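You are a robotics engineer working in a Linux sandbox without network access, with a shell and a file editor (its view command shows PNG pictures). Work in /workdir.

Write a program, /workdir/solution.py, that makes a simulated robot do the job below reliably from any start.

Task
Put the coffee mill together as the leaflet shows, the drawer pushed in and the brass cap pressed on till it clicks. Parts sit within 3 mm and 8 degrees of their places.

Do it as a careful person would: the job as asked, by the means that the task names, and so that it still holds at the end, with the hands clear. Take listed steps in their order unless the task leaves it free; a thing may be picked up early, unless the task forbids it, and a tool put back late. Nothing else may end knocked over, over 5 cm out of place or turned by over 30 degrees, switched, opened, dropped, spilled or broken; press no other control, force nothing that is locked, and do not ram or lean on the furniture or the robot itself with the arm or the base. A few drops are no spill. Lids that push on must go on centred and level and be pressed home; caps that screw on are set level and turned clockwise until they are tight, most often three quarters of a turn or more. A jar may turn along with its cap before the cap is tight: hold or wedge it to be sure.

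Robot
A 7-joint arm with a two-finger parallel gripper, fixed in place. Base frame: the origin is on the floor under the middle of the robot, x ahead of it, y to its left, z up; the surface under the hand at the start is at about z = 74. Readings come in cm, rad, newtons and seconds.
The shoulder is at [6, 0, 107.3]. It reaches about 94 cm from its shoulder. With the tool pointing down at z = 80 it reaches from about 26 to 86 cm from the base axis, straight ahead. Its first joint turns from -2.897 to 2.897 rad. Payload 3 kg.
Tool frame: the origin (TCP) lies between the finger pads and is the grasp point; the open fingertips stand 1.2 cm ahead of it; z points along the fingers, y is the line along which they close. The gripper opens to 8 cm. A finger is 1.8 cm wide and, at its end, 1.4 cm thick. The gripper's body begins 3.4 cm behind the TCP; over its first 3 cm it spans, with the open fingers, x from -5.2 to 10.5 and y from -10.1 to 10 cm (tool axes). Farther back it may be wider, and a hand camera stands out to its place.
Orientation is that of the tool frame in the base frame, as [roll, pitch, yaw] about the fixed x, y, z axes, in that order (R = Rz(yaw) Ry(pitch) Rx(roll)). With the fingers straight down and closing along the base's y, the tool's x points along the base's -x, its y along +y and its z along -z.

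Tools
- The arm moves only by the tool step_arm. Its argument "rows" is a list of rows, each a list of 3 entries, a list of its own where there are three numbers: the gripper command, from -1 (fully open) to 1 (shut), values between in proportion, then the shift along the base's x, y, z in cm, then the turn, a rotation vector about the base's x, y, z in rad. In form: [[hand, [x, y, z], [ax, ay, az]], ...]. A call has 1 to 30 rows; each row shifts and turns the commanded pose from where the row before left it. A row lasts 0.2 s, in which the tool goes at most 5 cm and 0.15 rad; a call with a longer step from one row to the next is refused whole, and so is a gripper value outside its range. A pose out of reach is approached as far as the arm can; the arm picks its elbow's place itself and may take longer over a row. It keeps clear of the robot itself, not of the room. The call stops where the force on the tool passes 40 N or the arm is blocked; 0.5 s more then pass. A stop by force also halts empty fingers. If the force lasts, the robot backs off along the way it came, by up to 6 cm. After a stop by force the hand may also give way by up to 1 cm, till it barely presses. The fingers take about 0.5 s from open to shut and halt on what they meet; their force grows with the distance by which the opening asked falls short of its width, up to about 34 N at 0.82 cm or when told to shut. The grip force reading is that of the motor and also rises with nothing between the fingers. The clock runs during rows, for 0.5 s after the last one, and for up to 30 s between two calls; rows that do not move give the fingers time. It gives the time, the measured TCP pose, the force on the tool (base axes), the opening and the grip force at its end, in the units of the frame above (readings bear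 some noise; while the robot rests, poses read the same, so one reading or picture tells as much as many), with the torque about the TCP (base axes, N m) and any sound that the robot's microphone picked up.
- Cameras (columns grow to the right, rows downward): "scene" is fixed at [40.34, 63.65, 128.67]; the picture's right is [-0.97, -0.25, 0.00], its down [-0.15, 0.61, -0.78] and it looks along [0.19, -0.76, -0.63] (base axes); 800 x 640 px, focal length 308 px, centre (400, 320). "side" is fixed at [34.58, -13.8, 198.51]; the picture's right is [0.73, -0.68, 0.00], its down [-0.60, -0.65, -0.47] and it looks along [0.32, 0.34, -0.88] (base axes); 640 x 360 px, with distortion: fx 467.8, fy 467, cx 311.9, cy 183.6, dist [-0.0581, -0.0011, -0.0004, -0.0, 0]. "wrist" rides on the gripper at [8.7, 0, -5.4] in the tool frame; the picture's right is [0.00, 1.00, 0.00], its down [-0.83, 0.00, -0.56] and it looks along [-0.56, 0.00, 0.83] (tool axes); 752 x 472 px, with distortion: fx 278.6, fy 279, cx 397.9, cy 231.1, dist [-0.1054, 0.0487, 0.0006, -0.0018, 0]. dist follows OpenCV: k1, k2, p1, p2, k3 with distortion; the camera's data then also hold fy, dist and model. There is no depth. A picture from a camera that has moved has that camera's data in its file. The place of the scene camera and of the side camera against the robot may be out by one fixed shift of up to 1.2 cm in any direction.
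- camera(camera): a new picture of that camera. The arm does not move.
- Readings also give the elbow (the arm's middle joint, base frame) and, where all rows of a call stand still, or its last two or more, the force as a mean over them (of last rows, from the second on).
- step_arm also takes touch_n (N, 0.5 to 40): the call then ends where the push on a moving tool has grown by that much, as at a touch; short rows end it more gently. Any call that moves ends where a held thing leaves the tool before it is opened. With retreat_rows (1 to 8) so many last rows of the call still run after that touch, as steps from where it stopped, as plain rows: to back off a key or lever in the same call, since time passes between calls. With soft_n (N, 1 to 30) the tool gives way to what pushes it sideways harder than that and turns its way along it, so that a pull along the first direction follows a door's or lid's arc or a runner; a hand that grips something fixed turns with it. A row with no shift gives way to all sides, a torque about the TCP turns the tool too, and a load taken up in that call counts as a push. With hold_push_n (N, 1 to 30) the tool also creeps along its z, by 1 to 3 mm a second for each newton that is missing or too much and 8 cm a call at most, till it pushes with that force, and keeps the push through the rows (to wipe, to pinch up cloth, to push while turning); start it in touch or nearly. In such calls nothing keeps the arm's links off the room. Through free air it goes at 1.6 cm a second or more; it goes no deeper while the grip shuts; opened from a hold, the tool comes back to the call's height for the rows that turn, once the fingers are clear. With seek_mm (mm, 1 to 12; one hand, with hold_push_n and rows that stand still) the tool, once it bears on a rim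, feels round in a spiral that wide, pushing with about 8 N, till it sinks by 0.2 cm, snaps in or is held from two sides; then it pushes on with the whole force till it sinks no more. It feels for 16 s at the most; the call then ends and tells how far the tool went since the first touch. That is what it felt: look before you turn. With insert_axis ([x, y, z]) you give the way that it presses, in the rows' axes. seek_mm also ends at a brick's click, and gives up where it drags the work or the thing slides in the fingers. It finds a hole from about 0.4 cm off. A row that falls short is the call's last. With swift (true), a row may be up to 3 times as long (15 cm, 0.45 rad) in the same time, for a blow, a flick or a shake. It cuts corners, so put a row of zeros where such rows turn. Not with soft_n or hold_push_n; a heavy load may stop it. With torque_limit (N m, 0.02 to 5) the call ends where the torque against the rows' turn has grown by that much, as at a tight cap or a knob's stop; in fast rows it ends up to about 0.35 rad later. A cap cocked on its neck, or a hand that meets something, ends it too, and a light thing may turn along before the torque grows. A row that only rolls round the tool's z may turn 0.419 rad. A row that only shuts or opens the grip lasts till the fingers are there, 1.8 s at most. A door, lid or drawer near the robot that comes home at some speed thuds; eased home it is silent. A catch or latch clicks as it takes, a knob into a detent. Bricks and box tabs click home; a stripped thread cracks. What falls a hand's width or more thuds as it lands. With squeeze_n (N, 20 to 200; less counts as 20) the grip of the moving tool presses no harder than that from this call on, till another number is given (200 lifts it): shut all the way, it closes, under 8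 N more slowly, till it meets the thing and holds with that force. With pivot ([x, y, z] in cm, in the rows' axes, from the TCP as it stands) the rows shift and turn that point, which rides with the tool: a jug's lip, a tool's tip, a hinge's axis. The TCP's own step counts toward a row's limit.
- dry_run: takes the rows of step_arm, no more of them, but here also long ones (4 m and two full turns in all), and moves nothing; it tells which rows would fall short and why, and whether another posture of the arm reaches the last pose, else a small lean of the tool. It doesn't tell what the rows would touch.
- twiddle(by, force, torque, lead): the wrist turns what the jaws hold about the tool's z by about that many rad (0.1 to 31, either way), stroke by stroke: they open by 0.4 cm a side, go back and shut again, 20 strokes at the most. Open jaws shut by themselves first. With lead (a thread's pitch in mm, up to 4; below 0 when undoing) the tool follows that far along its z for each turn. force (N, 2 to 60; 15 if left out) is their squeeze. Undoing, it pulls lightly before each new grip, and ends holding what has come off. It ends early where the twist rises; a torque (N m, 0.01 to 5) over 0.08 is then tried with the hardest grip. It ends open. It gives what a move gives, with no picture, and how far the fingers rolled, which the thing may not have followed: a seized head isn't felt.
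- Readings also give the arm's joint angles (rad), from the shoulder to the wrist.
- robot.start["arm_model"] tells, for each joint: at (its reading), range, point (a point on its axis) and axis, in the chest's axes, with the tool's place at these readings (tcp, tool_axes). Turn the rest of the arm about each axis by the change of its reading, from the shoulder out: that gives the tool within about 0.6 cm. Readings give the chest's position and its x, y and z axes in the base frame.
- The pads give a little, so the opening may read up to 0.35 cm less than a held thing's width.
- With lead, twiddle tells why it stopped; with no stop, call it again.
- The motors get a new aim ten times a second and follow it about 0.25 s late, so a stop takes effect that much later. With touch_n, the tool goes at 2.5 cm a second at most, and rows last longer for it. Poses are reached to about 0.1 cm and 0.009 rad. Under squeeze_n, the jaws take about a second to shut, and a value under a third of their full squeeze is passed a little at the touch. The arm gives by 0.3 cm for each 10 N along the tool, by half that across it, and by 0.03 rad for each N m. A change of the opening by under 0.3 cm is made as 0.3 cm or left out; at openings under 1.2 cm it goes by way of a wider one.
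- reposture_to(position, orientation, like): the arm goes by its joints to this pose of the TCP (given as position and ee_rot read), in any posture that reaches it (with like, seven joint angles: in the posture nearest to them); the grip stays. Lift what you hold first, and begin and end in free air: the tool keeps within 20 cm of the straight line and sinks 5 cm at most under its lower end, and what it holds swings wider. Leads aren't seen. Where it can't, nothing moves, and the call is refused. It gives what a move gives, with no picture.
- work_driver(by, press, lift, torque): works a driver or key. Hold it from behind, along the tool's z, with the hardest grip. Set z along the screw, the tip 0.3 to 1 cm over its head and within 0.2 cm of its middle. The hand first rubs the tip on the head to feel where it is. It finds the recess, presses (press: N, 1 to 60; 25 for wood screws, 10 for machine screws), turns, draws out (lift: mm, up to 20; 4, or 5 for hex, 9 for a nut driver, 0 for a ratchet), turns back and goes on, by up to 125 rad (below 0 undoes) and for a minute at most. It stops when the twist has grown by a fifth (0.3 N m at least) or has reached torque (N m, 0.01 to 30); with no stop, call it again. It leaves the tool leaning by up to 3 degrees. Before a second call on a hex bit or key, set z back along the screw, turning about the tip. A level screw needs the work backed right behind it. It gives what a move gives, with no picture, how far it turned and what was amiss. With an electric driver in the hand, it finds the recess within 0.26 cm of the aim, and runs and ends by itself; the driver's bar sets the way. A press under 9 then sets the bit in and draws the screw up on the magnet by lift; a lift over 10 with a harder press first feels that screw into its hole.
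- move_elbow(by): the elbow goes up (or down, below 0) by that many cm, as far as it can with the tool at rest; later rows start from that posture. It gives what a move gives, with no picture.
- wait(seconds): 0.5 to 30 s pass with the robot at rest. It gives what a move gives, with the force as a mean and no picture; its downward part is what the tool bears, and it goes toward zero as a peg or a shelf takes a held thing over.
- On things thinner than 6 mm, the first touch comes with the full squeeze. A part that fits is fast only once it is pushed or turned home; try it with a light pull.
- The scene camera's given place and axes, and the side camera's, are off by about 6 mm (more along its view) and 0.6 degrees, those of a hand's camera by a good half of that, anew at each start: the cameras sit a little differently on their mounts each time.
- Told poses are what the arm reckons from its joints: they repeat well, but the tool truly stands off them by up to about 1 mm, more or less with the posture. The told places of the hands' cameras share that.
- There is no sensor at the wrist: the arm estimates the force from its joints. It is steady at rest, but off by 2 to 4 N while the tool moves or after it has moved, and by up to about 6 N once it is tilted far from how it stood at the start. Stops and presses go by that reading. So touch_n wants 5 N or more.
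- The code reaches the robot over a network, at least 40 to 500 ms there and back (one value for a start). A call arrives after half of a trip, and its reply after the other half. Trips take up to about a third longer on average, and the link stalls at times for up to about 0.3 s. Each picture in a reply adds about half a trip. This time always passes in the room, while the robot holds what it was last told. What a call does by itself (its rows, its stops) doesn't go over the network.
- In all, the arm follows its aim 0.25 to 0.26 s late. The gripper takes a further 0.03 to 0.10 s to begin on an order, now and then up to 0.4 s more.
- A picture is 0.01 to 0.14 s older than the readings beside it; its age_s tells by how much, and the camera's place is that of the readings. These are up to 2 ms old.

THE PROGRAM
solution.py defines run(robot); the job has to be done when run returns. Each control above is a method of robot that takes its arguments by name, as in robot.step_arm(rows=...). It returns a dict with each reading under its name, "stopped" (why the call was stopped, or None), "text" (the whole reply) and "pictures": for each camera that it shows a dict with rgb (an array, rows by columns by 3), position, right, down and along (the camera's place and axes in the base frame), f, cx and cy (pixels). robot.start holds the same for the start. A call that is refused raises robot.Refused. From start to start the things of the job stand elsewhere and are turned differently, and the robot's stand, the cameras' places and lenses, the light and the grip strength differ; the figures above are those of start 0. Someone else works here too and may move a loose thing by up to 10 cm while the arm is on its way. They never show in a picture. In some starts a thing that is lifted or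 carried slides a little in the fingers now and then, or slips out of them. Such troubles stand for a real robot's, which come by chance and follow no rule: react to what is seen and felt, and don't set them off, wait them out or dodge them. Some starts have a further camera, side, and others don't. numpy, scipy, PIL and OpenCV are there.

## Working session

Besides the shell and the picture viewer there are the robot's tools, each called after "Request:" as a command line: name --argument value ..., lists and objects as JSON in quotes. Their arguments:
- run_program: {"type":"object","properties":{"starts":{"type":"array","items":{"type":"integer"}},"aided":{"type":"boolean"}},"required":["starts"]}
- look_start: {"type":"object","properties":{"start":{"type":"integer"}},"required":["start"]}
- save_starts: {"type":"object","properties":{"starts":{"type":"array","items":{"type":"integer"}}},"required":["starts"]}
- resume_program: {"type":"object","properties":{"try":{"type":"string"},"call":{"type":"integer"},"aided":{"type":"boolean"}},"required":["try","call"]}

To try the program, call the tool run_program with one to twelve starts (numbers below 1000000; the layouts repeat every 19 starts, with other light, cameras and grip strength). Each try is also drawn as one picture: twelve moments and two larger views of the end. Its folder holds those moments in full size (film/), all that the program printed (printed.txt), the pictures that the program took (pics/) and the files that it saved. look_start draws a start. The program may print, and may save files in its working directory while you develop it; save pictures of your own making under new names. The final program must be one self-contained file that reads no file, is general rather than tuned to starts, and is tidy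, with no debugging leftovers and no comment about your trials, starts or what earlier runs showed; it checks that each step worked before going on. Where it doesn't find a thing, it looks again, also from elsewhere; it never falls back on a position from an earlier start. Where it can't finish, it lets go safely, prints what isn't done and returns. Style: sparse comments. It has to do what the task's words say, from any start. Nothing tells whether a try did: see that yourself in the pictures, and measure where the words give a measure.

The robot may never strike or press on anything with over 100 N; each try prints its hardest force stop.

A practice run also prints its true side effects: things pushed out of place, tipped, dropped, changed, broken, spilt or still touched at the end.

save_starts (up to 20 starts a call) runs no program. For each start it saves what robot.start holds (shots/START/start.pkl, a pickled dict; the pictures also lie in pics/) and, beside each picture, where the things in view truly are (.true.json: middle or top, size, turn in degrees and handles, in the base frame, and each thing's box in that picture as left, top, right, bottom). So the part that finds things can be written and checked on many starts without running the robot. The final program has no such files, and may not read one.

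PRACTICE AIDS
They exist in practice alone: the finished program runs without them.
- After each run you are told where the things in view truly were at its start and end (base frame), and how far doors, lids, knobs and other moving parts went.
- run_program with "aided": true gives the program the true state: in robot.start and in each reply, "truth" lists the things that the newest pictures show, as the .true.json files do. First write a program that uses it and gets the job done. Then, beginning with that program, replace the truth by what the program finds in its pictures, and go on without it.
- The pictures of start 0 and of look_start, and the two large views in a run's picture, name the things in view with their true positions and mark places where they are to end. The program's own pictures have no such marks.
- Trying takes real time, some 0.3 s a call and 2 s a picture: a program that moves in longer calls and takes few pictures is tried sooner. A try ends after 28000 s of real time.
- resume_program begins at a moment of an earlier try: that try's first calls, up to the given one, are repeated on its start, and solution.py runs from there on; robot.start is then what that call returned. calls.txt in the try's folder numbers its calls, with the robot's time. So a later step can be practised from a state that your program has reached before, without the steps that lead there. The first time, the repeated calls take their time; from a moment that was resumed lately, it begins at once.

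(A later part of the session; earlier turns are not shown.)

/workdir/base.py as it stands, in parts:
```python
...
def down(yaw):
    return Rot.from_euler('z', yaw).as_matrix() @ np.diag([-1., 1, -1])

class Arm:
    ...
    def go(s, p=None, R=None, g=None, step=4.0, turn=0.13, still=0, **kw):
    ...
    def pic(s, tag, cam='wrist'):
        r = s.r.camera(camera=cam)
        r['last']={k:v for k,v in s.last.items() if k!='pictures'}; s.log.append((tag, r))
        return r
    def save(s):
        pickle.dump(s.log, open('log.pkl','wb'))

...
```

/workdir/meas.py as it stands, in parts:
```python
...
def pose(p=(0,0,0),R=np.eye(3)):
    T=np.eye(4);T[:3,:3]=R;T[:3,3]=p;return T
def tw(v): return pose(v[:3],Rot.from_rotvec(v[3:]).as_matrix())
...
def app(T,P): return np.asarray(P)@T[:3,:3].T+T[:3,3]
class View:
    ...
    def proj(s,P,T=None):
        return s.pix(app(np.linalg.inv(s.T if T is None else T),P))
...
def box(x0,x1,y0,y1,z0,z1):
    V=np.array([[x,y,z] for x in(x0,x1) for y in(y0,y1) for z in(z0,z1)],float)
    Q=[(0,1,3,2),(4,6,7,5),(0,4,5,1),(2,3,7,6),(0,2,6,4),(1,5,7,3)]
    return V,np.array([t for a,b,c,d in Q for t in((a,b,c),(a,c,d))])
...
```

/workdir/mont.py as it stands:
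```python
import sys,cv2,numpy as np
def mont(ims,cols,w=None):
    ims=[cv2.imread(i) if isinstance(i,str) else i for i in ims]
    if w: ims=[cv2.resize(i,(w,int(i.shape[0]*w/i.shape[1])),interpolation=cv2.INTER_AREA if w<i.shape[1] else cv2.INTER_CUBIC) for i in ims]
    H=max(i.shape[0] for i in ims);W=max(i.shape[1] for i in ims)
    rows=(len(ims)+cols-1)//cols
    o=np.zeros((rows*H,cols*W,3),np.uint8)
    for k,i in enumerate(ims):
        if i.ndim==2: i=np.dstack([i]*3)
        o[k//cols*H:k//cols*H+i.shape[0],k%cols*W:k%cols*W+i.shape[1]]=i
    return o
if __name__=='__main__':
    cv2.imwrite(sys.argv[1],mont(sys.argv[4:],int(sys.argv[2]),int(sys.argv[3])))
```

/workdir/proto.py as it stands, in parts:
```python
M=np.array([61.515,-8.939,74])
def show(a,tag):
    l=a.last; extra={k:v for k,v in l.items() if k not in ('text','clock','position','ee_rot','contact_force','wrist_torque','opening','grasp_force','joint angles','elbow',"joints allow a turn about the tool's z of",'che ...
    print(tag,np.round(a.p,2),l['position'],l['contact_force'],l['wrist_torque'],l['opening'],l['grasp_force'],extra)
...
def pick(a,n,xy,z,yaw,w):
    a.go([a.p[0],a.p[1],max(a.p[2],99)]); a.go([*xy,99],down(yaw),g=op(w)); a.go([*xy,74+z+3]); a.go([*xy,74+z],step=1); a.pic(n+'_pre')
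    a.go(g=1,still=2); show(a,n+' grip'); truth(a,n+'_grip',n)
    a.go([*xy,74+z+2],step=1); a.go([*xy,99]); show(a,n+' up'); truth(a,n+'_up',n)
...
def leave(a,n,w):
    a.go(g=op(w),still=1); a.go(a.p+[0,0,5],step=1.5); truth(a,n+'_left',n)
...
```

View /workdir/v/a.png

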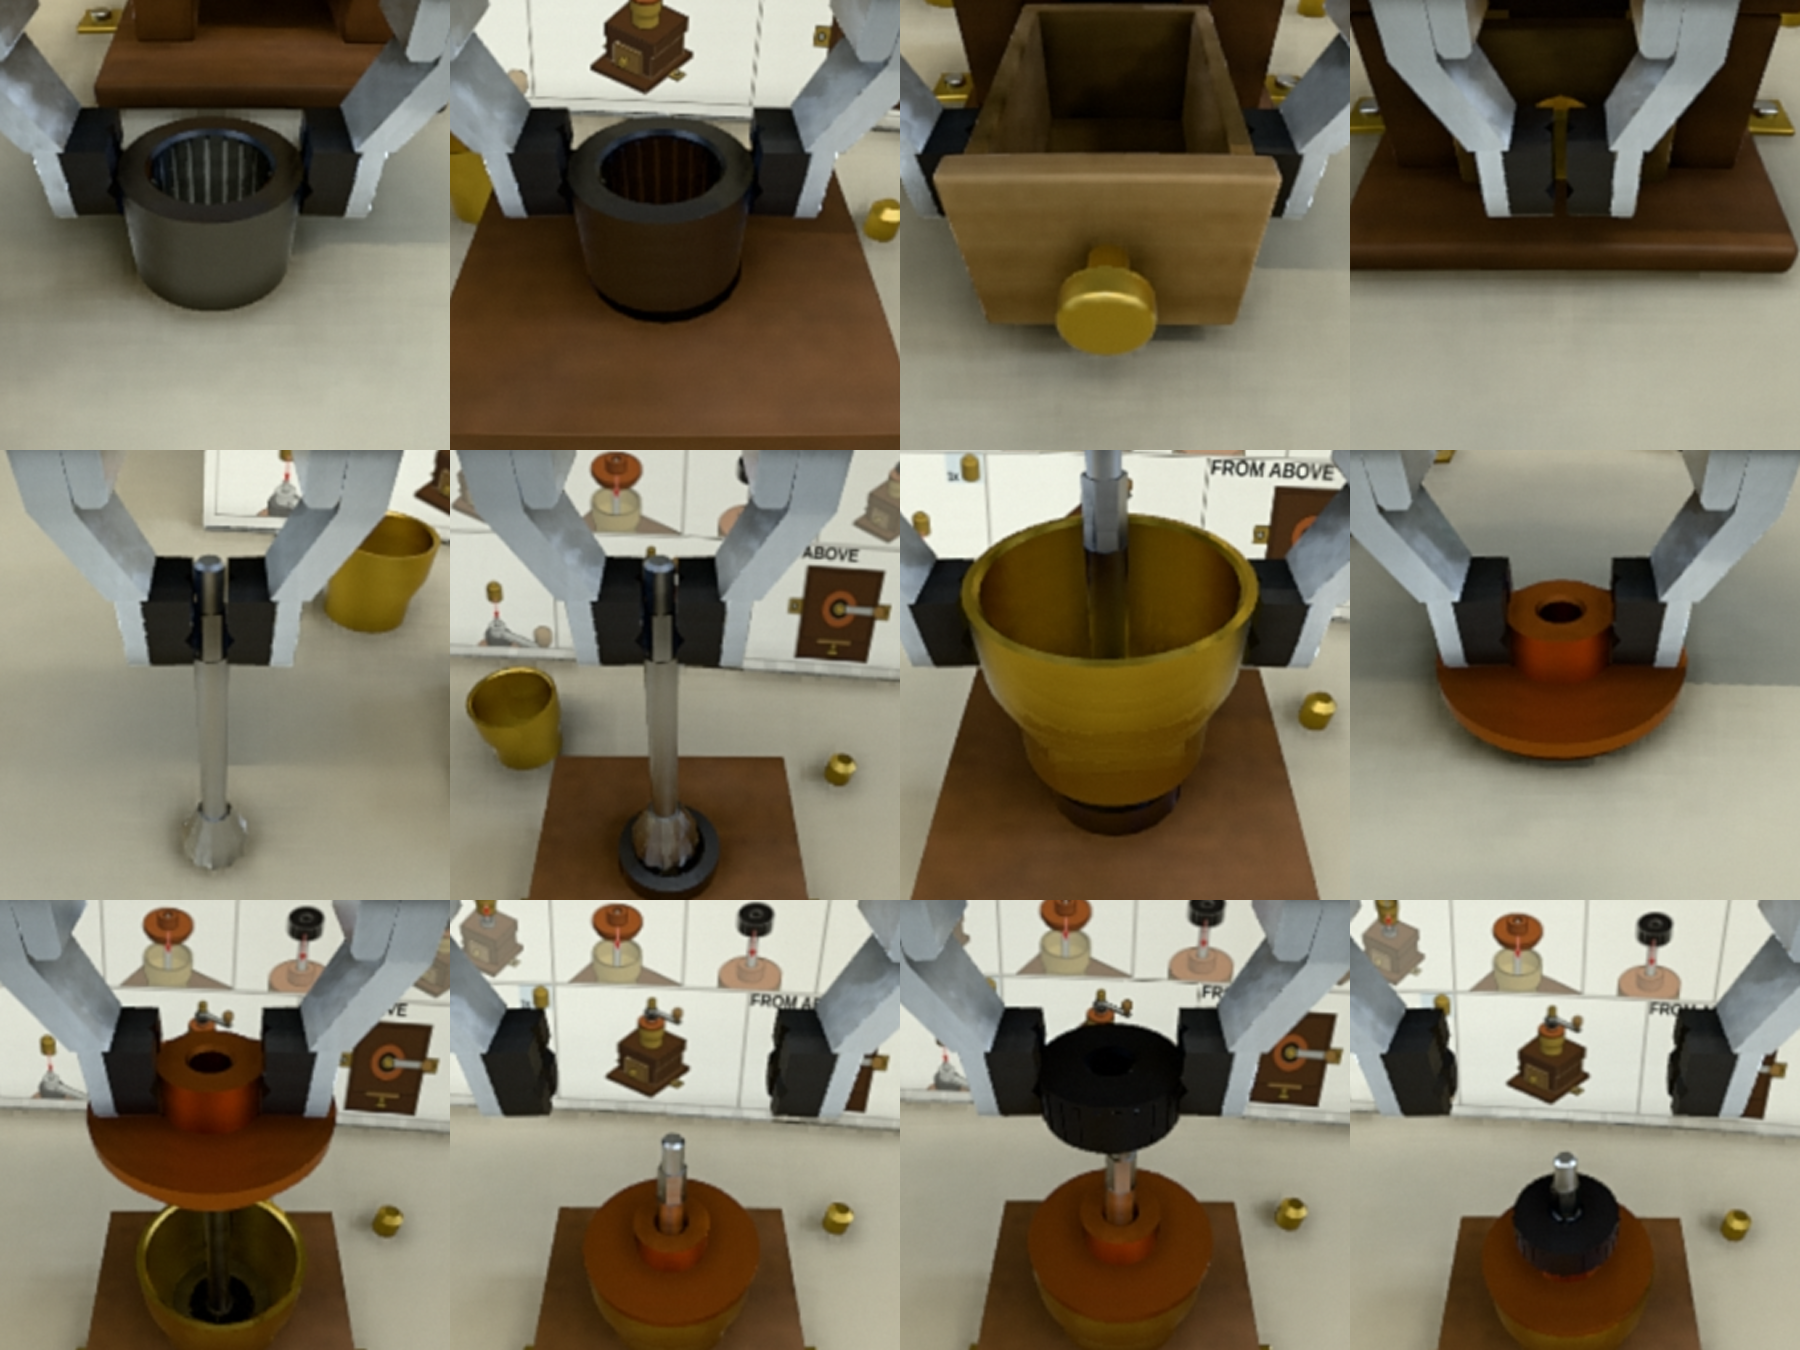

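```bash
cd /workdir; tail -3 runs/005_start5/calls.txt; sed '/^def run/,$d' proto.py > protolib.py; cat > proto2.py <<'E'
def tr(a,tag):
    r=a.pic(tag)
    print('   ',tag,[(t['name'][-5:],t['centre'],t['yaw'],t['tilt'],t['foot_top_z'][0]) for t in r['truth'] if t['name'] in('crank','burr shaft','brass cap')])
def run(robot):
    a=Arm(robot); a.R=down(0)
    pick(a,'crank',(53.02,-45.642),1.35,2.365-np.pi,4)
    a.go([*M[:2],99],down(np.pi/2)); a.go([*M[:2],91.1+1.35+.4],step=2,still=1); show(a,'over'); tr(a,'crank_over')
    a.go([*M[:2],88.9+1.35-.3],step=.15,touch_n=6); show(a,'down'); tr(a,'crank_down')
    a.p[:2]=M[:2];a.R=down(np.pi/2)
    a.go(a.p-[0,0,.15]); show(a,'press')
    for k in range(1,10):
        a.go(R=down(np.pi/2-np.radians(4*k))); show(a,f'turn{k}'); tr(a,f'turn{k}')
    a.go(a.p-[0,0,1.3],step=.15,touch_n=6); show(a,'down'); tr(a,'crank_down2')
    a.R=down(np.pi/2-np.radians(36))
    for k in (28,20,12,0):
        a.go(R=down(np.pi/2-np.radians(k))); show(a,f'back{k}'); tr(a,f'back{k}')
    leave(a,'crank',4); tr(a,'crank_left')
    a.go([*M[:2],99]); a.go(R=down(0))
    pick(a,'cap',(71.889,-20.488),1.5,0.8,4)
    a.go([*M[:2],99],down(np.pi/2)); a.go([*M[:2],91.1+1.5+.4],step=2,still=1); show(a,'over'); tr(a,'cap_over')
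    for k in range(12):
        a.go(a.p-[0,0,.2],still=2); show(a,f'cap{k}')
        if k%2: tr(a,f'cap{k}')
    leave(a,'cap',4); tr(a,'cap_left')
    a.save()
E
cat base.py protolib.py proto2.py > solution.py
```

```text
133 177.1 s step_arm
134 177.3 s camera
135 177.7 s camera
```

Request:
resume_program --try "005_start5" --call 173 --aided true

```text
refused: call: 1 to 135 in that try
```

Request:
resume_program --try "005_start5" --call 133 --aided true

```text
start 5: the program ran to its end; ended at 264 s after 85 calls; force stops 0; side effects: none; picture: runs/006_start5/film.png
truly, at the start (base frame, cm): mill drawer middle [38.5, 3.5, 76.0], turned 121.0 degrees; ring burr middle [45.7, -7.0, 75.3], turned 86.0 degrees; burr shaft middle [58.4, 10.2, 79.5], turned -114.0 degrees; brass hopper middle [74.7, 1.4, 76.3], turned 39.0 degrees; copper cover middle [44.9, -23.3, 75.0], turned 106.0 degrees; black collar middle [63.2, -29.7, 74.6], turned -160.0 degrees; crank middle [50.5, -43.2, 75.5], turned 135.0 degrees; brass cap middle [71.9, -20.5, 74.9], turned -34.0 degrees
truly, at the end (base frame, cm): mill drawer middle [59.5, -8.9, 77.0], turned -90.0 degrees; ring burr middle [61.5, -9.0, 81.4], turned 86.0 degrees; burr shaft middle [61.5, -8.9, 85.6], turned -114.0 degrees; brass hopper middle [61.5, -9.0, 83.9], turned 41.0 degrees; copper cover middle [61.5, -9.0, 86.6], turned 108.0 degrees; black collar middle [61.5, -9.0, 88.3], turned -159.0 degrees; crank middle [61.3, -28.9, 75.5], turned -166.0 degrees; brass cap middle [61.5, -8.9, 91.0], turned 9.0 degrees; leaflet middle [92.8, -10.1, 87.3], turned -95.0 degrees
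.19] 1.72 25.5 {}
    cap_over [('shaft', [61.5, -8.9, 85.6], -113.0, 0, 80.1), ('crank', [61.3, -28.9, 75.5], -166.0, 0, 74.0), ('s cap', [61.5, -8.9, 92.4], 10.0, 0, 91.5)]
cap0 [61.52 -8.94 92.8 ] [61.47, -8.93, 92.72] [0.1, 2.4, -0.6] [-0.21, -0.04, 0.22] 1.72 24.8 {}
cap1 [61.52 -8.94 92.6 ] [61.46, -8.92, 92.5] [-0.9, 2.4, -0.4] [-0.2, -0.08, 0.18] 1.72 24.7 {}
    cap1 [('shaft', [61.5, -8.9, 85.6], -113.0, 0, 80.1), ('crank', [61.3, -28.9, 75.5], -166.0, 0, 74.0), ('s cap', [61.5, -8.9, 92.0], 10.0, 0, 91.1)]
cap2 [61.52 -8.94 92.4 ] [61.47, -8.93, 92.3] [-1.6, 3.3, -1.1] [-0.25, -0.03, 0.19] 1.72 25.5 {}
cap3 [61.52 -8.94 92.2 ] [61.47, -8.93, 92.14] [-1.0, 1.7, -0.7] [-0.12, -0.02, 0.15] 1.72 24.8 {}
    cap3 [('shaft', [61.5, -8.9, 85.6], -113.0, 0, 80.1), ('crank', [61.3, -28.9, 75.5], -166.0, 0, 74.0), ('s cap', [61.5, -8.9, 91.6], 10.0, 0, 90.7)]
cap4 [61.52 -8.94 92.  ] [61.48, -8.92, 91.97] [-1.7, 0.7, -0.2] [-0.04, -0.1, 0.17] 1.72 24.9 {}
cap5 [61.52 -8.94 91.8 ] [61.47, -8.93, 91.76] [-0.6, 1.1, -1.4] [-0.06, -0.01, 0.16] 1.72 25.3 {}
    cap5 [('shaft', [61.5, -8.9, 85.6], -113.0, 0, 80.1), ('crank', [61.3, -28.9, 75.5], -166.0, 0, 74.0), ('s cap', [61.5, -8.9, 91.2], 10.0, 0, 90.3)]
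cap6 [61.52 -8.94 91.6 ] [61.48, -8.91, 91.65] [-1.0, 0.8, 1.4] [-0.09, -0.06, 0.15] 1.72 24.5 {}
cap7 [61.52 -8.94 91.4 ] [61.52, -8.93, 91.64] [-1.2, 0.4, 5.4] [-0.06, -0.04, 0.15] 1.72 24.5 {}
    cap7 [('shaft', [61.5, -8.9, 85.6], -113.0, 0, 80.1), ('crank', [61.3, -28.9, 75.5], -166.0, 0, 74.0), ('s cap', [61.6, -8.9, 91.1], 10.0, 0, 90.2)]
cap8 [61.52 -8.94 91.2 ] [61.61, -8.95, 91.62] [-2.7, 0.0, 9.1] [-0.03, -0.1, 0.16] 1.72 25.2 {}
cap9 [61.52 -8.94 91.  ] [61.61, -8.97, 91.6] [-2.6, 0.0, 12.7] [0.01, -0.12, 0.14] 1.72 24.8 {}
    cap9 [('shaft', [61.6, -9.0, 85.6], -113.0, 1, 80.1), ('crank', [61.3, -28.9, 75.5], -166.0, 0, 74.0), ('s cap', [61.7, -9.0, 91.1], 10.0, 1, 90.2)]
cap10 [61.52 -8.94 90.8 ] [61.58, -8.96, 91.41] [-2.7, -0.1, 13.2] [0.07, -0.2, 0.13] 1.72 25.1 {'heard': 'snap'}
cap11 [61.52 -8.94 90.6 ] [61.57, -8.94, 91.28] [-2.6, 0.1, 14.2] [0.02, -0.16, 0.16] 1.72 25.1 {}
    cap11 [('shaft', [61.6, -8.9, 85.6], -114.0, 1, 80.1), ('crank', [61.3, -28.9, 75.5], -166.0, 0, 74.0), ('s cap', [61.6, -9.0, 91.0], 10.0, 1, 90.1)]
    cap_left [([61.5, -8.9, 91.0], 9.0, 0, [90.1, 91.9])]
    cap_left [('shaft', [61.5, -8.9, 85.6], -114.0, 0, 80.1), ('crank', [61.3, -28.9, 75.5], -166.0, 0, 74.0), ('s cap', [61.5, -8.9, 91.0], 9.0, 0, 90.1)]
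```

```bash
cd /workdir; cut -c1-250 runs/006_start5/printed.txt | head -16;  python3 - <<'E'
import pickle,cv2
from mont import mont
L=dict(pickle.load(open('runs/006_start5/log.pkl','rb')))
im=lambda k: list(L[k]['pictures'].values())[0]['rgb'][:,:,::-1]
ks=['crank_pre','crank_grip','crank_up','crank_over','cap_pre','cap_over','cap11','cap_left']
cv2.imwrite('v/a.png',mont([im(k)[(0 if 'crank' in k else 170):450,258:538][::-1,::-1] for k in ks],4,330))
E
```

```text
crank grip [ 53.02 -45.64  75.35] [52.99, -45.7, 75.42] [0.0, 1.0, 0.2] [0.0, 0.0, 0.18] 1.96 24.9 {}
    crank_grip [([50.5, -43.2, 75.5], 135.0, 0, [74.0, 77.0])]
crank up [ 53.02 -45.64  99.  ] [52.97, -45.65, 99.05] [-1.5, 1.7, -3.1] [-0.29, -0.27, 0.04] 1.96 25.4 {}
    crank_up [([50.5, -43.2, 99.1], 135.0, 0, [97.6, 100.6])]
stopped stopped in row 10: the held thing left the tool; the commanded pose is now the measured one
over [61.52 -8.94 92.85] [61.53, -8.94, 92.89] [-0.4, 0.3, -1.3] [-0.02, -0.26, 0.09] 0.0 19.8 {}
    crank_over [('shaft', [61.5, -8.9, 85.6], -112.0, 0, 80.1), ('crank', [61.3, -28.9, 75.5], -166.0, 0, 74.0), ('s cap', [71.9, -20.5, 74.9], -34.0, 0, 74.0)]
stopped stopped in row 8: the force on the tool changed by as much as was asked; the commanded pose now lies on the row's line, as far along as the tool got
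down [61.59 -8.96 92.35] [61.59, -8.96, 92.35] [-0.1, 1.3, -1.1] [-0.12, -0.09, 0.18] 0.0 19.8 {'stopped': "stopped in row 8: the force on the tool changed by as much as was asked; the commanded pose now lies on the row's line, as far along as the to
    crank_down [('shaft', [61.5, -8.9, 85.6], -112.0, 0, 80.1), ('crank', [61.3, -28.9, 75.5], -166.0, 0, 74.0), ('s cap', [71.9, -20.5, 74.9], -34.0, 0, 74.0)]
press [61.52 -8.94 92.2 ] [61.6, -8.91, 92.35] [-0.1, 0.4, 2.3] [-0.05, -0.14, 0.15] 0.0 19.4 {}
turn1 [61.52 -8.94 92.2 ] [61.6, -8.97, 92.34] [0.3, 1.2, 3.3] [-0.07, 0.06, 0.15] 0.0 19.7 {}
    turn1 [('shaft', [61.5, -8.9, 85.6], -113.0, 0, 80.1), ('crank', [61.3, -28.9, 75.5], -166.0, 0, 74.0), ('s cap', [71.9, -20.5, 74.9], -34.0, 0, 74.0)]
turn2 [61.52 -8.94 92.2 ] [61.6, -8.96, 92.35] [-1.5, 0.4, 2.9] [-0.03, -0.16, 0.13] 0.0 19.9 {}
    turn2 [('shaft', [61.5, -8.9, 85.6], -113.0, 0, 80.1), ('crank', [61.3, -28.9, 75.5], -166.0, 0, 74.0), ('s cap', [71.9, -20.5, 74.9], -34.0, 0, 74.0)]
turn3 [61.52 -8.94 92.2 ] [61.55, -8.91, 92.35] [0.2, -0.5, 1.8] [0.09, -0.05, 0.07] 0.0 19.3 {}
```

View /workdir/v/a.png

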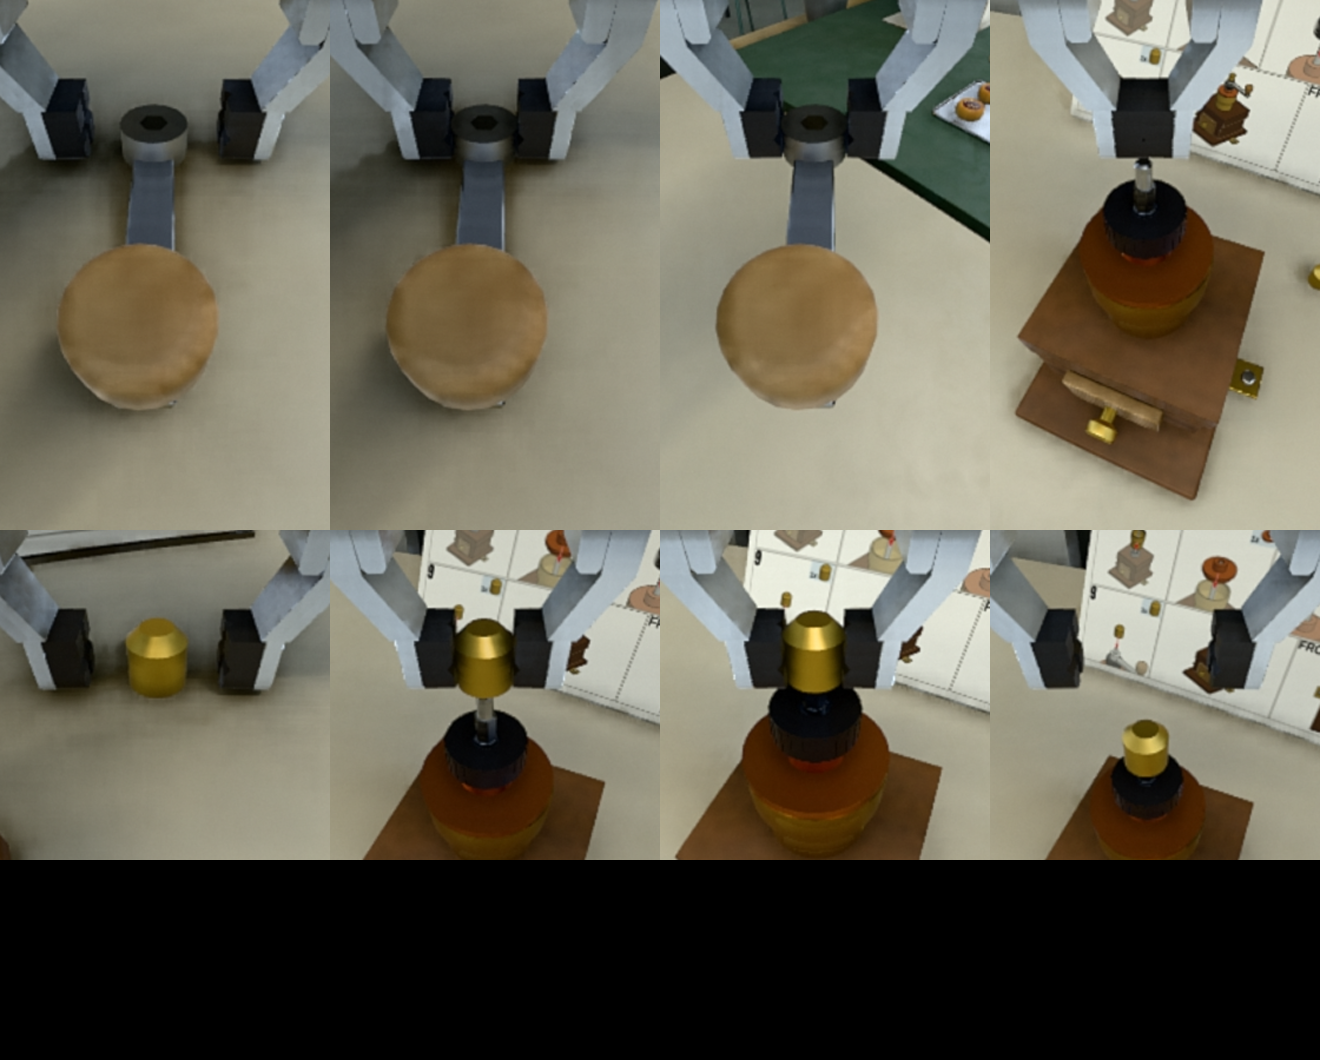

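```bash
cd /workdir; python3 - <<'E'
s=open('proto2.py').read()
s=s.replace("""    a.go([*M[:2],99],down(np.pi/2)); a.go([*M[:2],91.1+1.35+.4]""","""    p0=a.p.copy()
    for k in range(1,7):
        a.go(p0+(np.array([*M[:2],99])-p0)*k/6,down(2.365-np.pi+(1.5*np.pi-2.365)*k/6),turn=.07); show(a,'carry'); tr(a,f'carry{k}')
        if a.last['stopped']: return a.save()
    a.go([*M[:2],91.1+1.35+.4]""")
open('proto2.py','w').write(s)
E
cat base.py protolib.py proto2.py > solution.py
```

```text
(no output)
```

Request:
resume_program --try "005_start5" --call 133 --aided true

```text
start 5: the program ran to its end; ended at 275 s after 96 calls; force stops 1, the hardest at 40 N; side effects: none; picture: runs/007_start5/film.png
truly, at the start (base frame, cm): mill drawer middle [38.5, 3.5, 76.0], turned 121.0 degrees; ring burr middle [45.7, -7.0, 75.3], turned 86.0 degrees; burr shaft middle [58.4, 10.2, 79.5], turned -114.0 degrees; brass hopper middle [74.7, 1.4, 76.3], turned 39.0 degrees; copper cover middle [44.9, -23.3, 75.0], turned 106.0 degrees; black collar middle [63.2, -29.7, 74.6], turned -160.0 degrees; crank middle [50.5, -43.2, 75.5], turned 135.0 degrees; brass cap middle [71.9, -20.5, 74.9], turned -34.0 degrees
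truly, at the end (base frame, cm): mill drawer middle [59.5, -8.9, 77.0], turned -90.0 degrees; burr shaft middle [61.5, -9.1, 85.6], turned -104.0 degrees; brass hopper middle [61.5, -9.1, 83.9], turned 40.0 degrees; copper cover middle [61.4, -9.1, 86.6], turned 108.0 degrees; black collar middle [61.4, -9.1, 88.3], turned -160.0 degrees; crank middle [60.5, -12.7, 90.6], turned -104.0 degrees; brass cap middle [71.9, -20.5, 74.9], turned -34.0 degrees; leaflet middle [92.8, -10.1, 87.3], turned -95.0 degrees
 -9.1, 85.6], -100.0, 1, 80.1), ('crank', [60.9, -12.7, 90.7], -100.0, 7, 88.7), ('s cap', [71.9, -20.5, 74.9], -34.0, 0, 74.0)]
cap2 [61.52 -8.94 92.4 ] [61.52, -9.0, 92.41] [-1.4, 0.9, -0.4] [-0.05, -0.16, 0.26] 0.0 19.5 {'stops so far': '1, the hardest at 40 N'}
cap3 [61.52 -8.94 92.2 ] [61.57, -8.99, 92.33] [-1.1, 1.1, 2.1] [-0.03, -0.11, 0.27] 0.0 19.4 {'stops so far': '1, the hardest at 40 N'}
    cap3 [('shaft', [61.6, -9.1, 85.6], -100.0, 0, 80.1), ('crank', [60.9, -12.7, 90.7], -100.0, 7, 88.7), ('s cap', [71.9, -20.5, 74.9], -34.0, 0, 74.0)]
cap4 [61.52 -8.94 92.  ] [61.62, -8.98, 92.33] [-1.4, 1.6, 5.6] [-0.07, -0.12, 0.26] 0.0 20.0 {'stops so far': '1, the hardest at 40 N'}
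cap5 [61.52 -8.94 91.8 ] [61.63, -8.96, 92.34] [-2.0, 1.9, 10.8] [-0.09, -0.15, 0.24] 0.0 19.6 {'stops so far': '1, the hardest at 40 N'}
    cap5 [('shaft', [61.6, -9.1, 85.6], -100.0, 1, 80.1), ('crank', [61.0, -12.7, 90.7], -100.0, 6, 88.7), ('s cap', [71.9, -20.5, 74.9], -34.0, 0, 74.0)]
cap6 [61.52 -8.94 91.6 ] [61.64, -8.94, 92.33] [-2.6, 1.8, 12.5] [-0.09, -0.16, 0.23] 0.0 19.3 {'stops so far': '1, the hardest at 40 N'}
cap7 [61.52 -8.94 91.4 ] [61.73, -8.95, 92.34] [-3.2, 2.1, 16.6] [-0.16, -0.19, 0.2] 0.0 19.9 {'stops so far': '1, the hardest at 40 N'}
    cap7 [('shaft', [61.7, -9.1, 85.6], -100.0, 1, 80.1), ('crank', [61.1, -12.6, 90.7], -100.0, 6, 88.7), ('s cap', [71.9, -20.5, 74.9], -34.0, 0, 74.0)]
cap8 [61.52 -8.94 91.2 ] [61.74, -8.98, 92.33] [-3.8, 2.6, 20.3] [-0.14, -0.21, 0.2] 0.0 19.3 {'stops so far': '1, the hardest at 40 N'}
cap9 [61.52 -8.94 91.  ] [61.78, -8.97, 92.33] [-3.5, 1.8, 23.9] [-0.11, -0.13, 0.22] 0.0 19.5 {'stops so far': '1, the hardest at 40 N'}
    cap9 [('shaft', [61.7, -9.1, 85.6], -100.0, 1, 80.1), ('crank', [61.2, -12.7, 90.7], -100.0, 6, 88.7), ('s cap', [71.9, -20.5, 74.9], -34.0, 0, 74.0)]
cap10 [61.52 -8.94 90.8 ] [61.78, -8.96, 92.33] [-4.0, 1.7, 27.3] [-0.16, -0.13, 0.19] 0.0 19.2 {'stops so far': '1, the hardest at 40 N'}
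cap11 [61.52 -8.94 90.6 ] [61.88, -8.99, 92.3] [-4.3, 2.0, 30.6] [-0.19, -0.12, 0.2] 0.0 19.7 {'stops so far': '1, the hardest at 40 N'}
    cap11 [('shaft', [61.8, -9.1, 85.6], -100.0, 2, 80.1), ('crank', [61.3, -12.7, 90.7], -100.0, 6, 88.7), ('s cap', [71.9, -20.5, 74.9], -34.0, 0, 74.0)]
    cap_left [([71.9, -20.5, 74.9], -34.0, 0, [74.0, 75.8])]
    cap_left [('shaft', [61.5, -9.1, 85.6], -104.0, 2, 80.1), ('crank', [60.5, -12.7, 90.6], -104.0, 8, 88.5), ('s cap', [71.9, -20.5, 74.9], -34.0, 0, 74.0)]
```

```bash
cd /workdir; sed "s/, ('s cap.*//; s/{'stopped.*//" runs/007_start5/printed.txt | cut -c1-150 | head -64 | tail -56
```

```text
carry [ 57.27 -27.29  99.  ] [57.32, -27.29, 99.04] [-2.1, 1.5, -0.9] [-0.1, -0.36, 0.08] 1.96 25.2 {}
    carry3 [('shaft', [61.5, -8.9, 85.6], -112.0, 0, 80.1), ('crank', [54.1, -28.6, 99.1], -158.0, 0, 97.6)
carry [ 58.68 -21.17  99.  ] [58.77, -21.13, 99.05] [-0.3, 0.5, -3.0] [0.04, -0.16, 0.05] 1.96 25.0 {}
    carry4 [('shaft', [61.5, -8.9, 85.6], -112.0, 0, 80.1), ('crank', [56.3, -23.6, 99.1], -135.0, 0, 97.6)
carry [ 60.1  -15.06  99.  ] [60.24, -15.08, 99.06] [0.9, 0.7, -2.8] [-0.1, -0.1, 0.14] 1.96 24.6 {}
    carry5 [('shaft', [61.5, -8.9, 85.6], -112.0, 0, 80.1), ('crank', [58.9, -18.3, 99.2], -113.0, 0, 97.6)
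carry [61.52 -8.94 99.  ] [61.64, -8.98, 99.11] [-2.0, 0.3, -1.9] [-0.03, -0.27, -0.03] 1.96 24.8 {}
    carry6 [('shaft', [61.5, -8.9, 85.6], -112.0, 0, 80.1), ('crank', [61.6, -12.5, 99.2], -91.0, 0, 97.6)
over [61.52 -8.94 92.85] [61.66, -8.98, 92.87] [-0.5, 1.6, -1.5] [-0.01, -0.07, 0.16] 1.96 25.1 {}
    crank_over [('shaft', [61.5, -8.9, 85.6], -112.0, 0, 80.1), ('crank', [61.6, -12.5, 92.9], -90.0, 0, 91.4)
stopped stopped in row 15: the force on the tool changed by as much as was asked; the commanded pose now lies on the row's line, as far along as the t
down [61.72 -8.95 91.35] [61.72, -8.95, 91.35] [-0.8, 0.5, -0.9] [0.03, -0.1, 0.17] 1.96 24.9 
    crank_down [('shaft', [61.6, -9.0, 85.6], -112.0, 1, 80.1), ('crank', [61.7, -12.5, 91.4], -90.0, 0, 89.9)
press [61.52 -8.94 91.2 ] [61.72, -8.96, 91.35] [-1.4, 0.5, 1.5] [0.06, -0.13, 0.18] 1.96 24.7 {}
turn1 [61.52 -8.94 91.2 ] [61.71, -8.99, 91.35] [-1.8, 1.6, 2.7] [0.01, -0.13, 0.14] 1.96 25.0 {}
    turn1 [('shaft', [61.6, -9.0, 85.6], -112.0, 1, 80.1), ('crank', [61.4, -12.5, 91.4], -94.0, 0, 89.9)
turn2 [61.52 -8.94 91.2 ] [61.68, -9.02, 91.35] [-2.9, 2.8, 2.5] [-0.17, -0.26, 0.1] 1.96 25.0 {}
    turn2 [('shaft', [61.6, -9.0, 85.6], -112.0, 1, 80.1), ('crank', [61.2, -12.5, 91.4], -98.0, 1, 89.8)
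turn3 [61.52 -8.94 91.2 ] [61.68, -8.92, 91.32] [-1.1, 1.1, 3.0] [-0.02, -0.13, 0.13] 1.96 25.2 {}
    turn3 [('shaft', [61.6, -8.9, 85.6], -112.0, 1, 80.1), ('crank', [60.9, -12.4, 91.4], -102.0, 1, 89.8)
turn4 [61.52 -8.94 91.2 ] [61.68, -8.91, 91.18] [-1.0, 0.9, -2.3] [-0.07, -0.18, 0.1] 1.96 24.7 {}
    turn4 [('shaft', [61.6, -8.9, 85.6], -112.0, 1, 80.1), ('crank', [60.7, -12.3, 91.3], -106.0, 0, 89.7)
turn5 [61.52 -8.94 91.2 ] [61.69, -8.94, 91.21] [-0.4, 1.9, -2.8] [-0.13, -0.07, 0.12] 1.96 25.4 {}
    turn5 [('shaft', [61.6, -9.0, 85.6], -112.0, 1, 80.1), ('crank', [60.5, -12.3, 91.3], -110.0, 0, 89.7)
turn6 [61.52 -8.94 91.2 ] [61.68, -8.96, 91.17] [0.5, 1.1, -0.5] [-0.04, -0.03, 0.12] 1.96 24.6 {}
    turn6 [('shaft', [61.6, -9.0, 85.6], -112.0, 1, 80.1), ('crank', [60.2, -12.2, 91.2], -114.0, 1, 89.7)
turn7 [61.52 -8.94 91.2 ] [61.69, -8.94, 91.16] [-0.3, 2.2, -0.1] [-0.1, -0.11, 0.13] 1.96 24.8 {}
    turn7 [('shaft', [61.6, -8.9, 85.6], -112.0, 1, 80.1), ('crank', [60.0, -12.1, 91.2], -118.0, 1, 89.7)
turn8 [61.52 -8.94 91.2 ] [61.69, -8.94, 91.23] [-0.6, 1.0, -1.5] [-0.04, -0.16, 0.17] 1.96 25.2 {}
    turn8 [('shaft', [61.6, -9.0, 85.6], -113.0, 1, 80.1), ('crank', [59.8, -12.0, 91.3], -122.0, 1, 89.7)
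turn9 [61.52 -8.94 91.2 ] [61.65, -9.0, 91.21] [-0.5, 1.6, -2.3] [-0.1, -0.13, 0.12] 1.96 24.7 {}
    turn9 [('shaft', [61.6, -9.0, 85.6], -117.0, 1, 80.1), ('crank', [59.6, -11.8, 91.2], -126.0, 1, 89.7)
stopped stopped in row 4: the force on the tool changed by as much as was asked; the commanded pose now lies on the row's line, as far along as the to
down [61.7  -8.97 91.17] [61.7, -8.97, 91.17] [-1.1, 1.5, -1.6] [-0.05, -0.22, 0.11] 1.96 25.2 
    crank_down2 [('shaft', [61.6, -8.9, 85.6], -117.0, 1, 80.1), ('crank', [59.6, -11.8, 91.2], -126.0, 1, 89.7)
back28 [61.7  -8.97 91.17] [61.7, -8.96, 91.2] [0.4, 1.2, -2.3] [-0.08, 0.0, 0.13] 1.96 25.4 {}
    back28 [('shaft', [61.6, -8.9, 85.6], -117.0, 1, 80.1), ('crank', [60.0, -12.1, 91.2], -118.0, 1, 89.6)
back20 [61.7  -8.97 91.17] [61.71, -8.87, 91.22] [-0.8, 0.6, -2.4] [-0.03, -0.23, 0.0] 1.96 24.8 {}
    back20 [('shaft', [61.6, -8.9, 85.6], -117.0, 1, 80.1), ('crank', [60.5, -12.2, 91.3], -110.0, 1, 89.7)
back12 [61.7  -8.97 91.17] [61.68, -8.95, 91.18] [-2.0, 1.1, -3.0] [-0.14, -0.25, 0.0] 1.96 24.8 {}
    back12 [('shaft', [61.6, -9.0, 85.6], -111.0, 1, 80.1), ('crank', [60.9, -12.4, 91.2], -102.0, 1, 89.7)
back0 [61.7  -8.97 91.17] [61.68, -8.92, 91.17] [-1.5, 1.2, -3.1] [-0.03, -0.27, 0.02] 1.96 24.8 {}
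    back0 [('shaft', [61.6, -9.0, 85.6], -99.0, 1, 80.1), ('crank', [61.7, -12.5, 91.2], -90.0, 1, 89.7)
    crank_left [([60.9, -12.7, 90.7], -100.0, 7, [88.7, 92.8])]
    crank_left [('shaft', [61.6, -9.1, 85.6], -100.0, 1, 80.1), ('crank', [60.9, -12.7, 90.7], -100.0, 7, 88.7)
stopped stopped in row 2: the force on the tool passed its limit at 40 N (the readings are from after the stop); the commanded pose is now the measure
cap grip [ 71.86 -20.47  78.13] [71.88, -20.47, 78.14] [-1.4, 0.8, -1.3] [-0.02, -0.15, 0.14] 0.0 19.6 {'stops so far': '1, the hardest at 40 N'}
    cap_grip [([71.9, -20.5, 74.9], -34.0, 0, [74.0, 75.8])]
cap up [ 71.89 -20.49  99.  ] [71.92, -20.51, 98.98] [-0.9, 1.7, -0.8] [-0.14, -0.19, 0.09] 0.0 19.4 {'stops so far': '1, the hardest at 40 N'}
    cap_up [([71.9, -20.5, 74.9], -34.0, 0, [74.0, 75.8])]
over [61.52 -8.94 93.  ] [61.55, -8.98, 92.98] [0.0, 0.8, -0.2] [-0.08, -0.03, 0.16] 0.0 18.9 {'stops so far': '1, the hardest at 40 N'}
    cap_over [('shaft', [61.6, -9.1, 85.6], -100.0, 1, 80.1), ('crank', [60.9, -12.7, 90.7], -100.0, 7, 88.7)
cap0 [61.52 -8.94 92.8 ] [61.53, -9.0, 92.79] [-0.7, 1.2, -1.5] [-0.05, -0.1, 0.24] 0.0 19.1 {'stops so far': '1, the hardest at 40 N'}
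cap1 [61.52 -8.94 92.6 ] [61.54, -8.99, 92.61] [-1.3, 0.5, -1.9] [-0.02, -0.18, 0.27] 0.0 19.6 {'stops so far': '1, the hardest at 40 N'}
    cap1 [('shaft', [61.6, -9.1, 85.6], -100.0, 1, 80.1), ('crank', [60.9, -12.7, 90.7], -100.0, 7, 88.7)
cap2 [61.52 -8.94 92.4 ] [61.52, -9.0, 92.41] [-1.4, 0.9, -0.4] [-0.05, -0.16, 0.26] 0.0 19.5 {'stops so far': '1, the hardest at 40 N'}
```

```bash
cd /workdir; cat > m4.py <<'E'
from meas import *
o=[]
B=[(-3.2,3.2,-10.3,10.3,-10.3,-3.4),(-5.2,-2,-2.5,2.5,-9,-3.4),(7,11,-2,2,-8,-3.4)]
for s in (0,1,15,8,10,19):
    d=pickle.load(open(f'shots/{s}/start.pkl','rb'));v=View(d['pictures']['scene']);T=pose(d['position'],Rot.from_euler('xyz',d['ee_rot']).as_matrix())
    c=v.proj(app(T,[0,0,-9]));k=250/(v.f[0]*19/np.linalg.norm(app(T,[0,0,-9])-v.T[:3,3]))
    A=np.array([[k,0,250-k*c[0]],[0,k,250-k*c[1]]]);im=cv2.warpAffine(v.rgb[:,:,::-1],A,(500,500),flags=cv2.INTER_CUBIC)
    for b in B:
        V,_=box(*b);uv=v.proj(app(T,V))@A[:,:2].T+A[:,2]
        for i in range(8):
            for j in (1,2,4):
                if not i&j: cv2.line(im,tuple(uv[i].astype(int)),tuple(uv[i|j].astype(int)),(0,255,0),1)
    o.append(im)
cv2.imwrite('v/a.png',mont(o,3))
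L=dict(pickle.load(open('runs/004_start5/log.pkl','rb')));xm=pickle.load(open('mill.pkl','rb'));o=[]
for k in('fing_-1','fing_0'):
    v=View(L[k]['pictures']['wrist']);d=L[k]['last'];T=pose(d['position'],Rot.from_euler('xyz',d['ee_rot']).as_matrix());print(np.linalg.inv(T)@v.told)
    v.T=v.told@tw([xm[f'c{i}'] for i in range(6)]);w=d['opening']/2
    A=np.array([[-3,0,3*660],[0,-3,3*472]],float);im=cv2.warpAffine(v.rgb[:,:,::-1],A,(1600,540),flags=cv2.INTER_CUBIC);im=(255*(im/255.)**.5).astype(np.uint8)
    for b in[(-.9,.9,w,w+1.4,-.9,1.2),(-1.1,1.1,w+.3,w+2.7,-3.4,-.9)]:
        V,_=box(*b);uv=v.proj(app(T,V))@A[:,:2].T+A[:,2]
        for i in range(8):
            for j in (1,2,4):
                if not i&j: cv2.line(im,tuple(uv[i].astype(int)),tuple(uv[i|j].astype(int)),(0,255,0),1)
    o.append(im)
cv2.imwrite('v/b.png',mont(o,1))
E
python3 m4.py
```

```text
[[ 0.002 -0.827 -0.562  8.707]
 [ 1.     0.001  0.002 -0.075]
 [-0.002 -0.562  0.827 -5.288]
 [ 0.     0.     0.     1.   ]]
[[ 0.002 -0.827 -0.562  8.707]
 [ 1.     0.001  0.002 -0.075]
 [-0.002 -0.562  0.827 -5.288]
 [ 0.     0.     0.     1.   ]]
```

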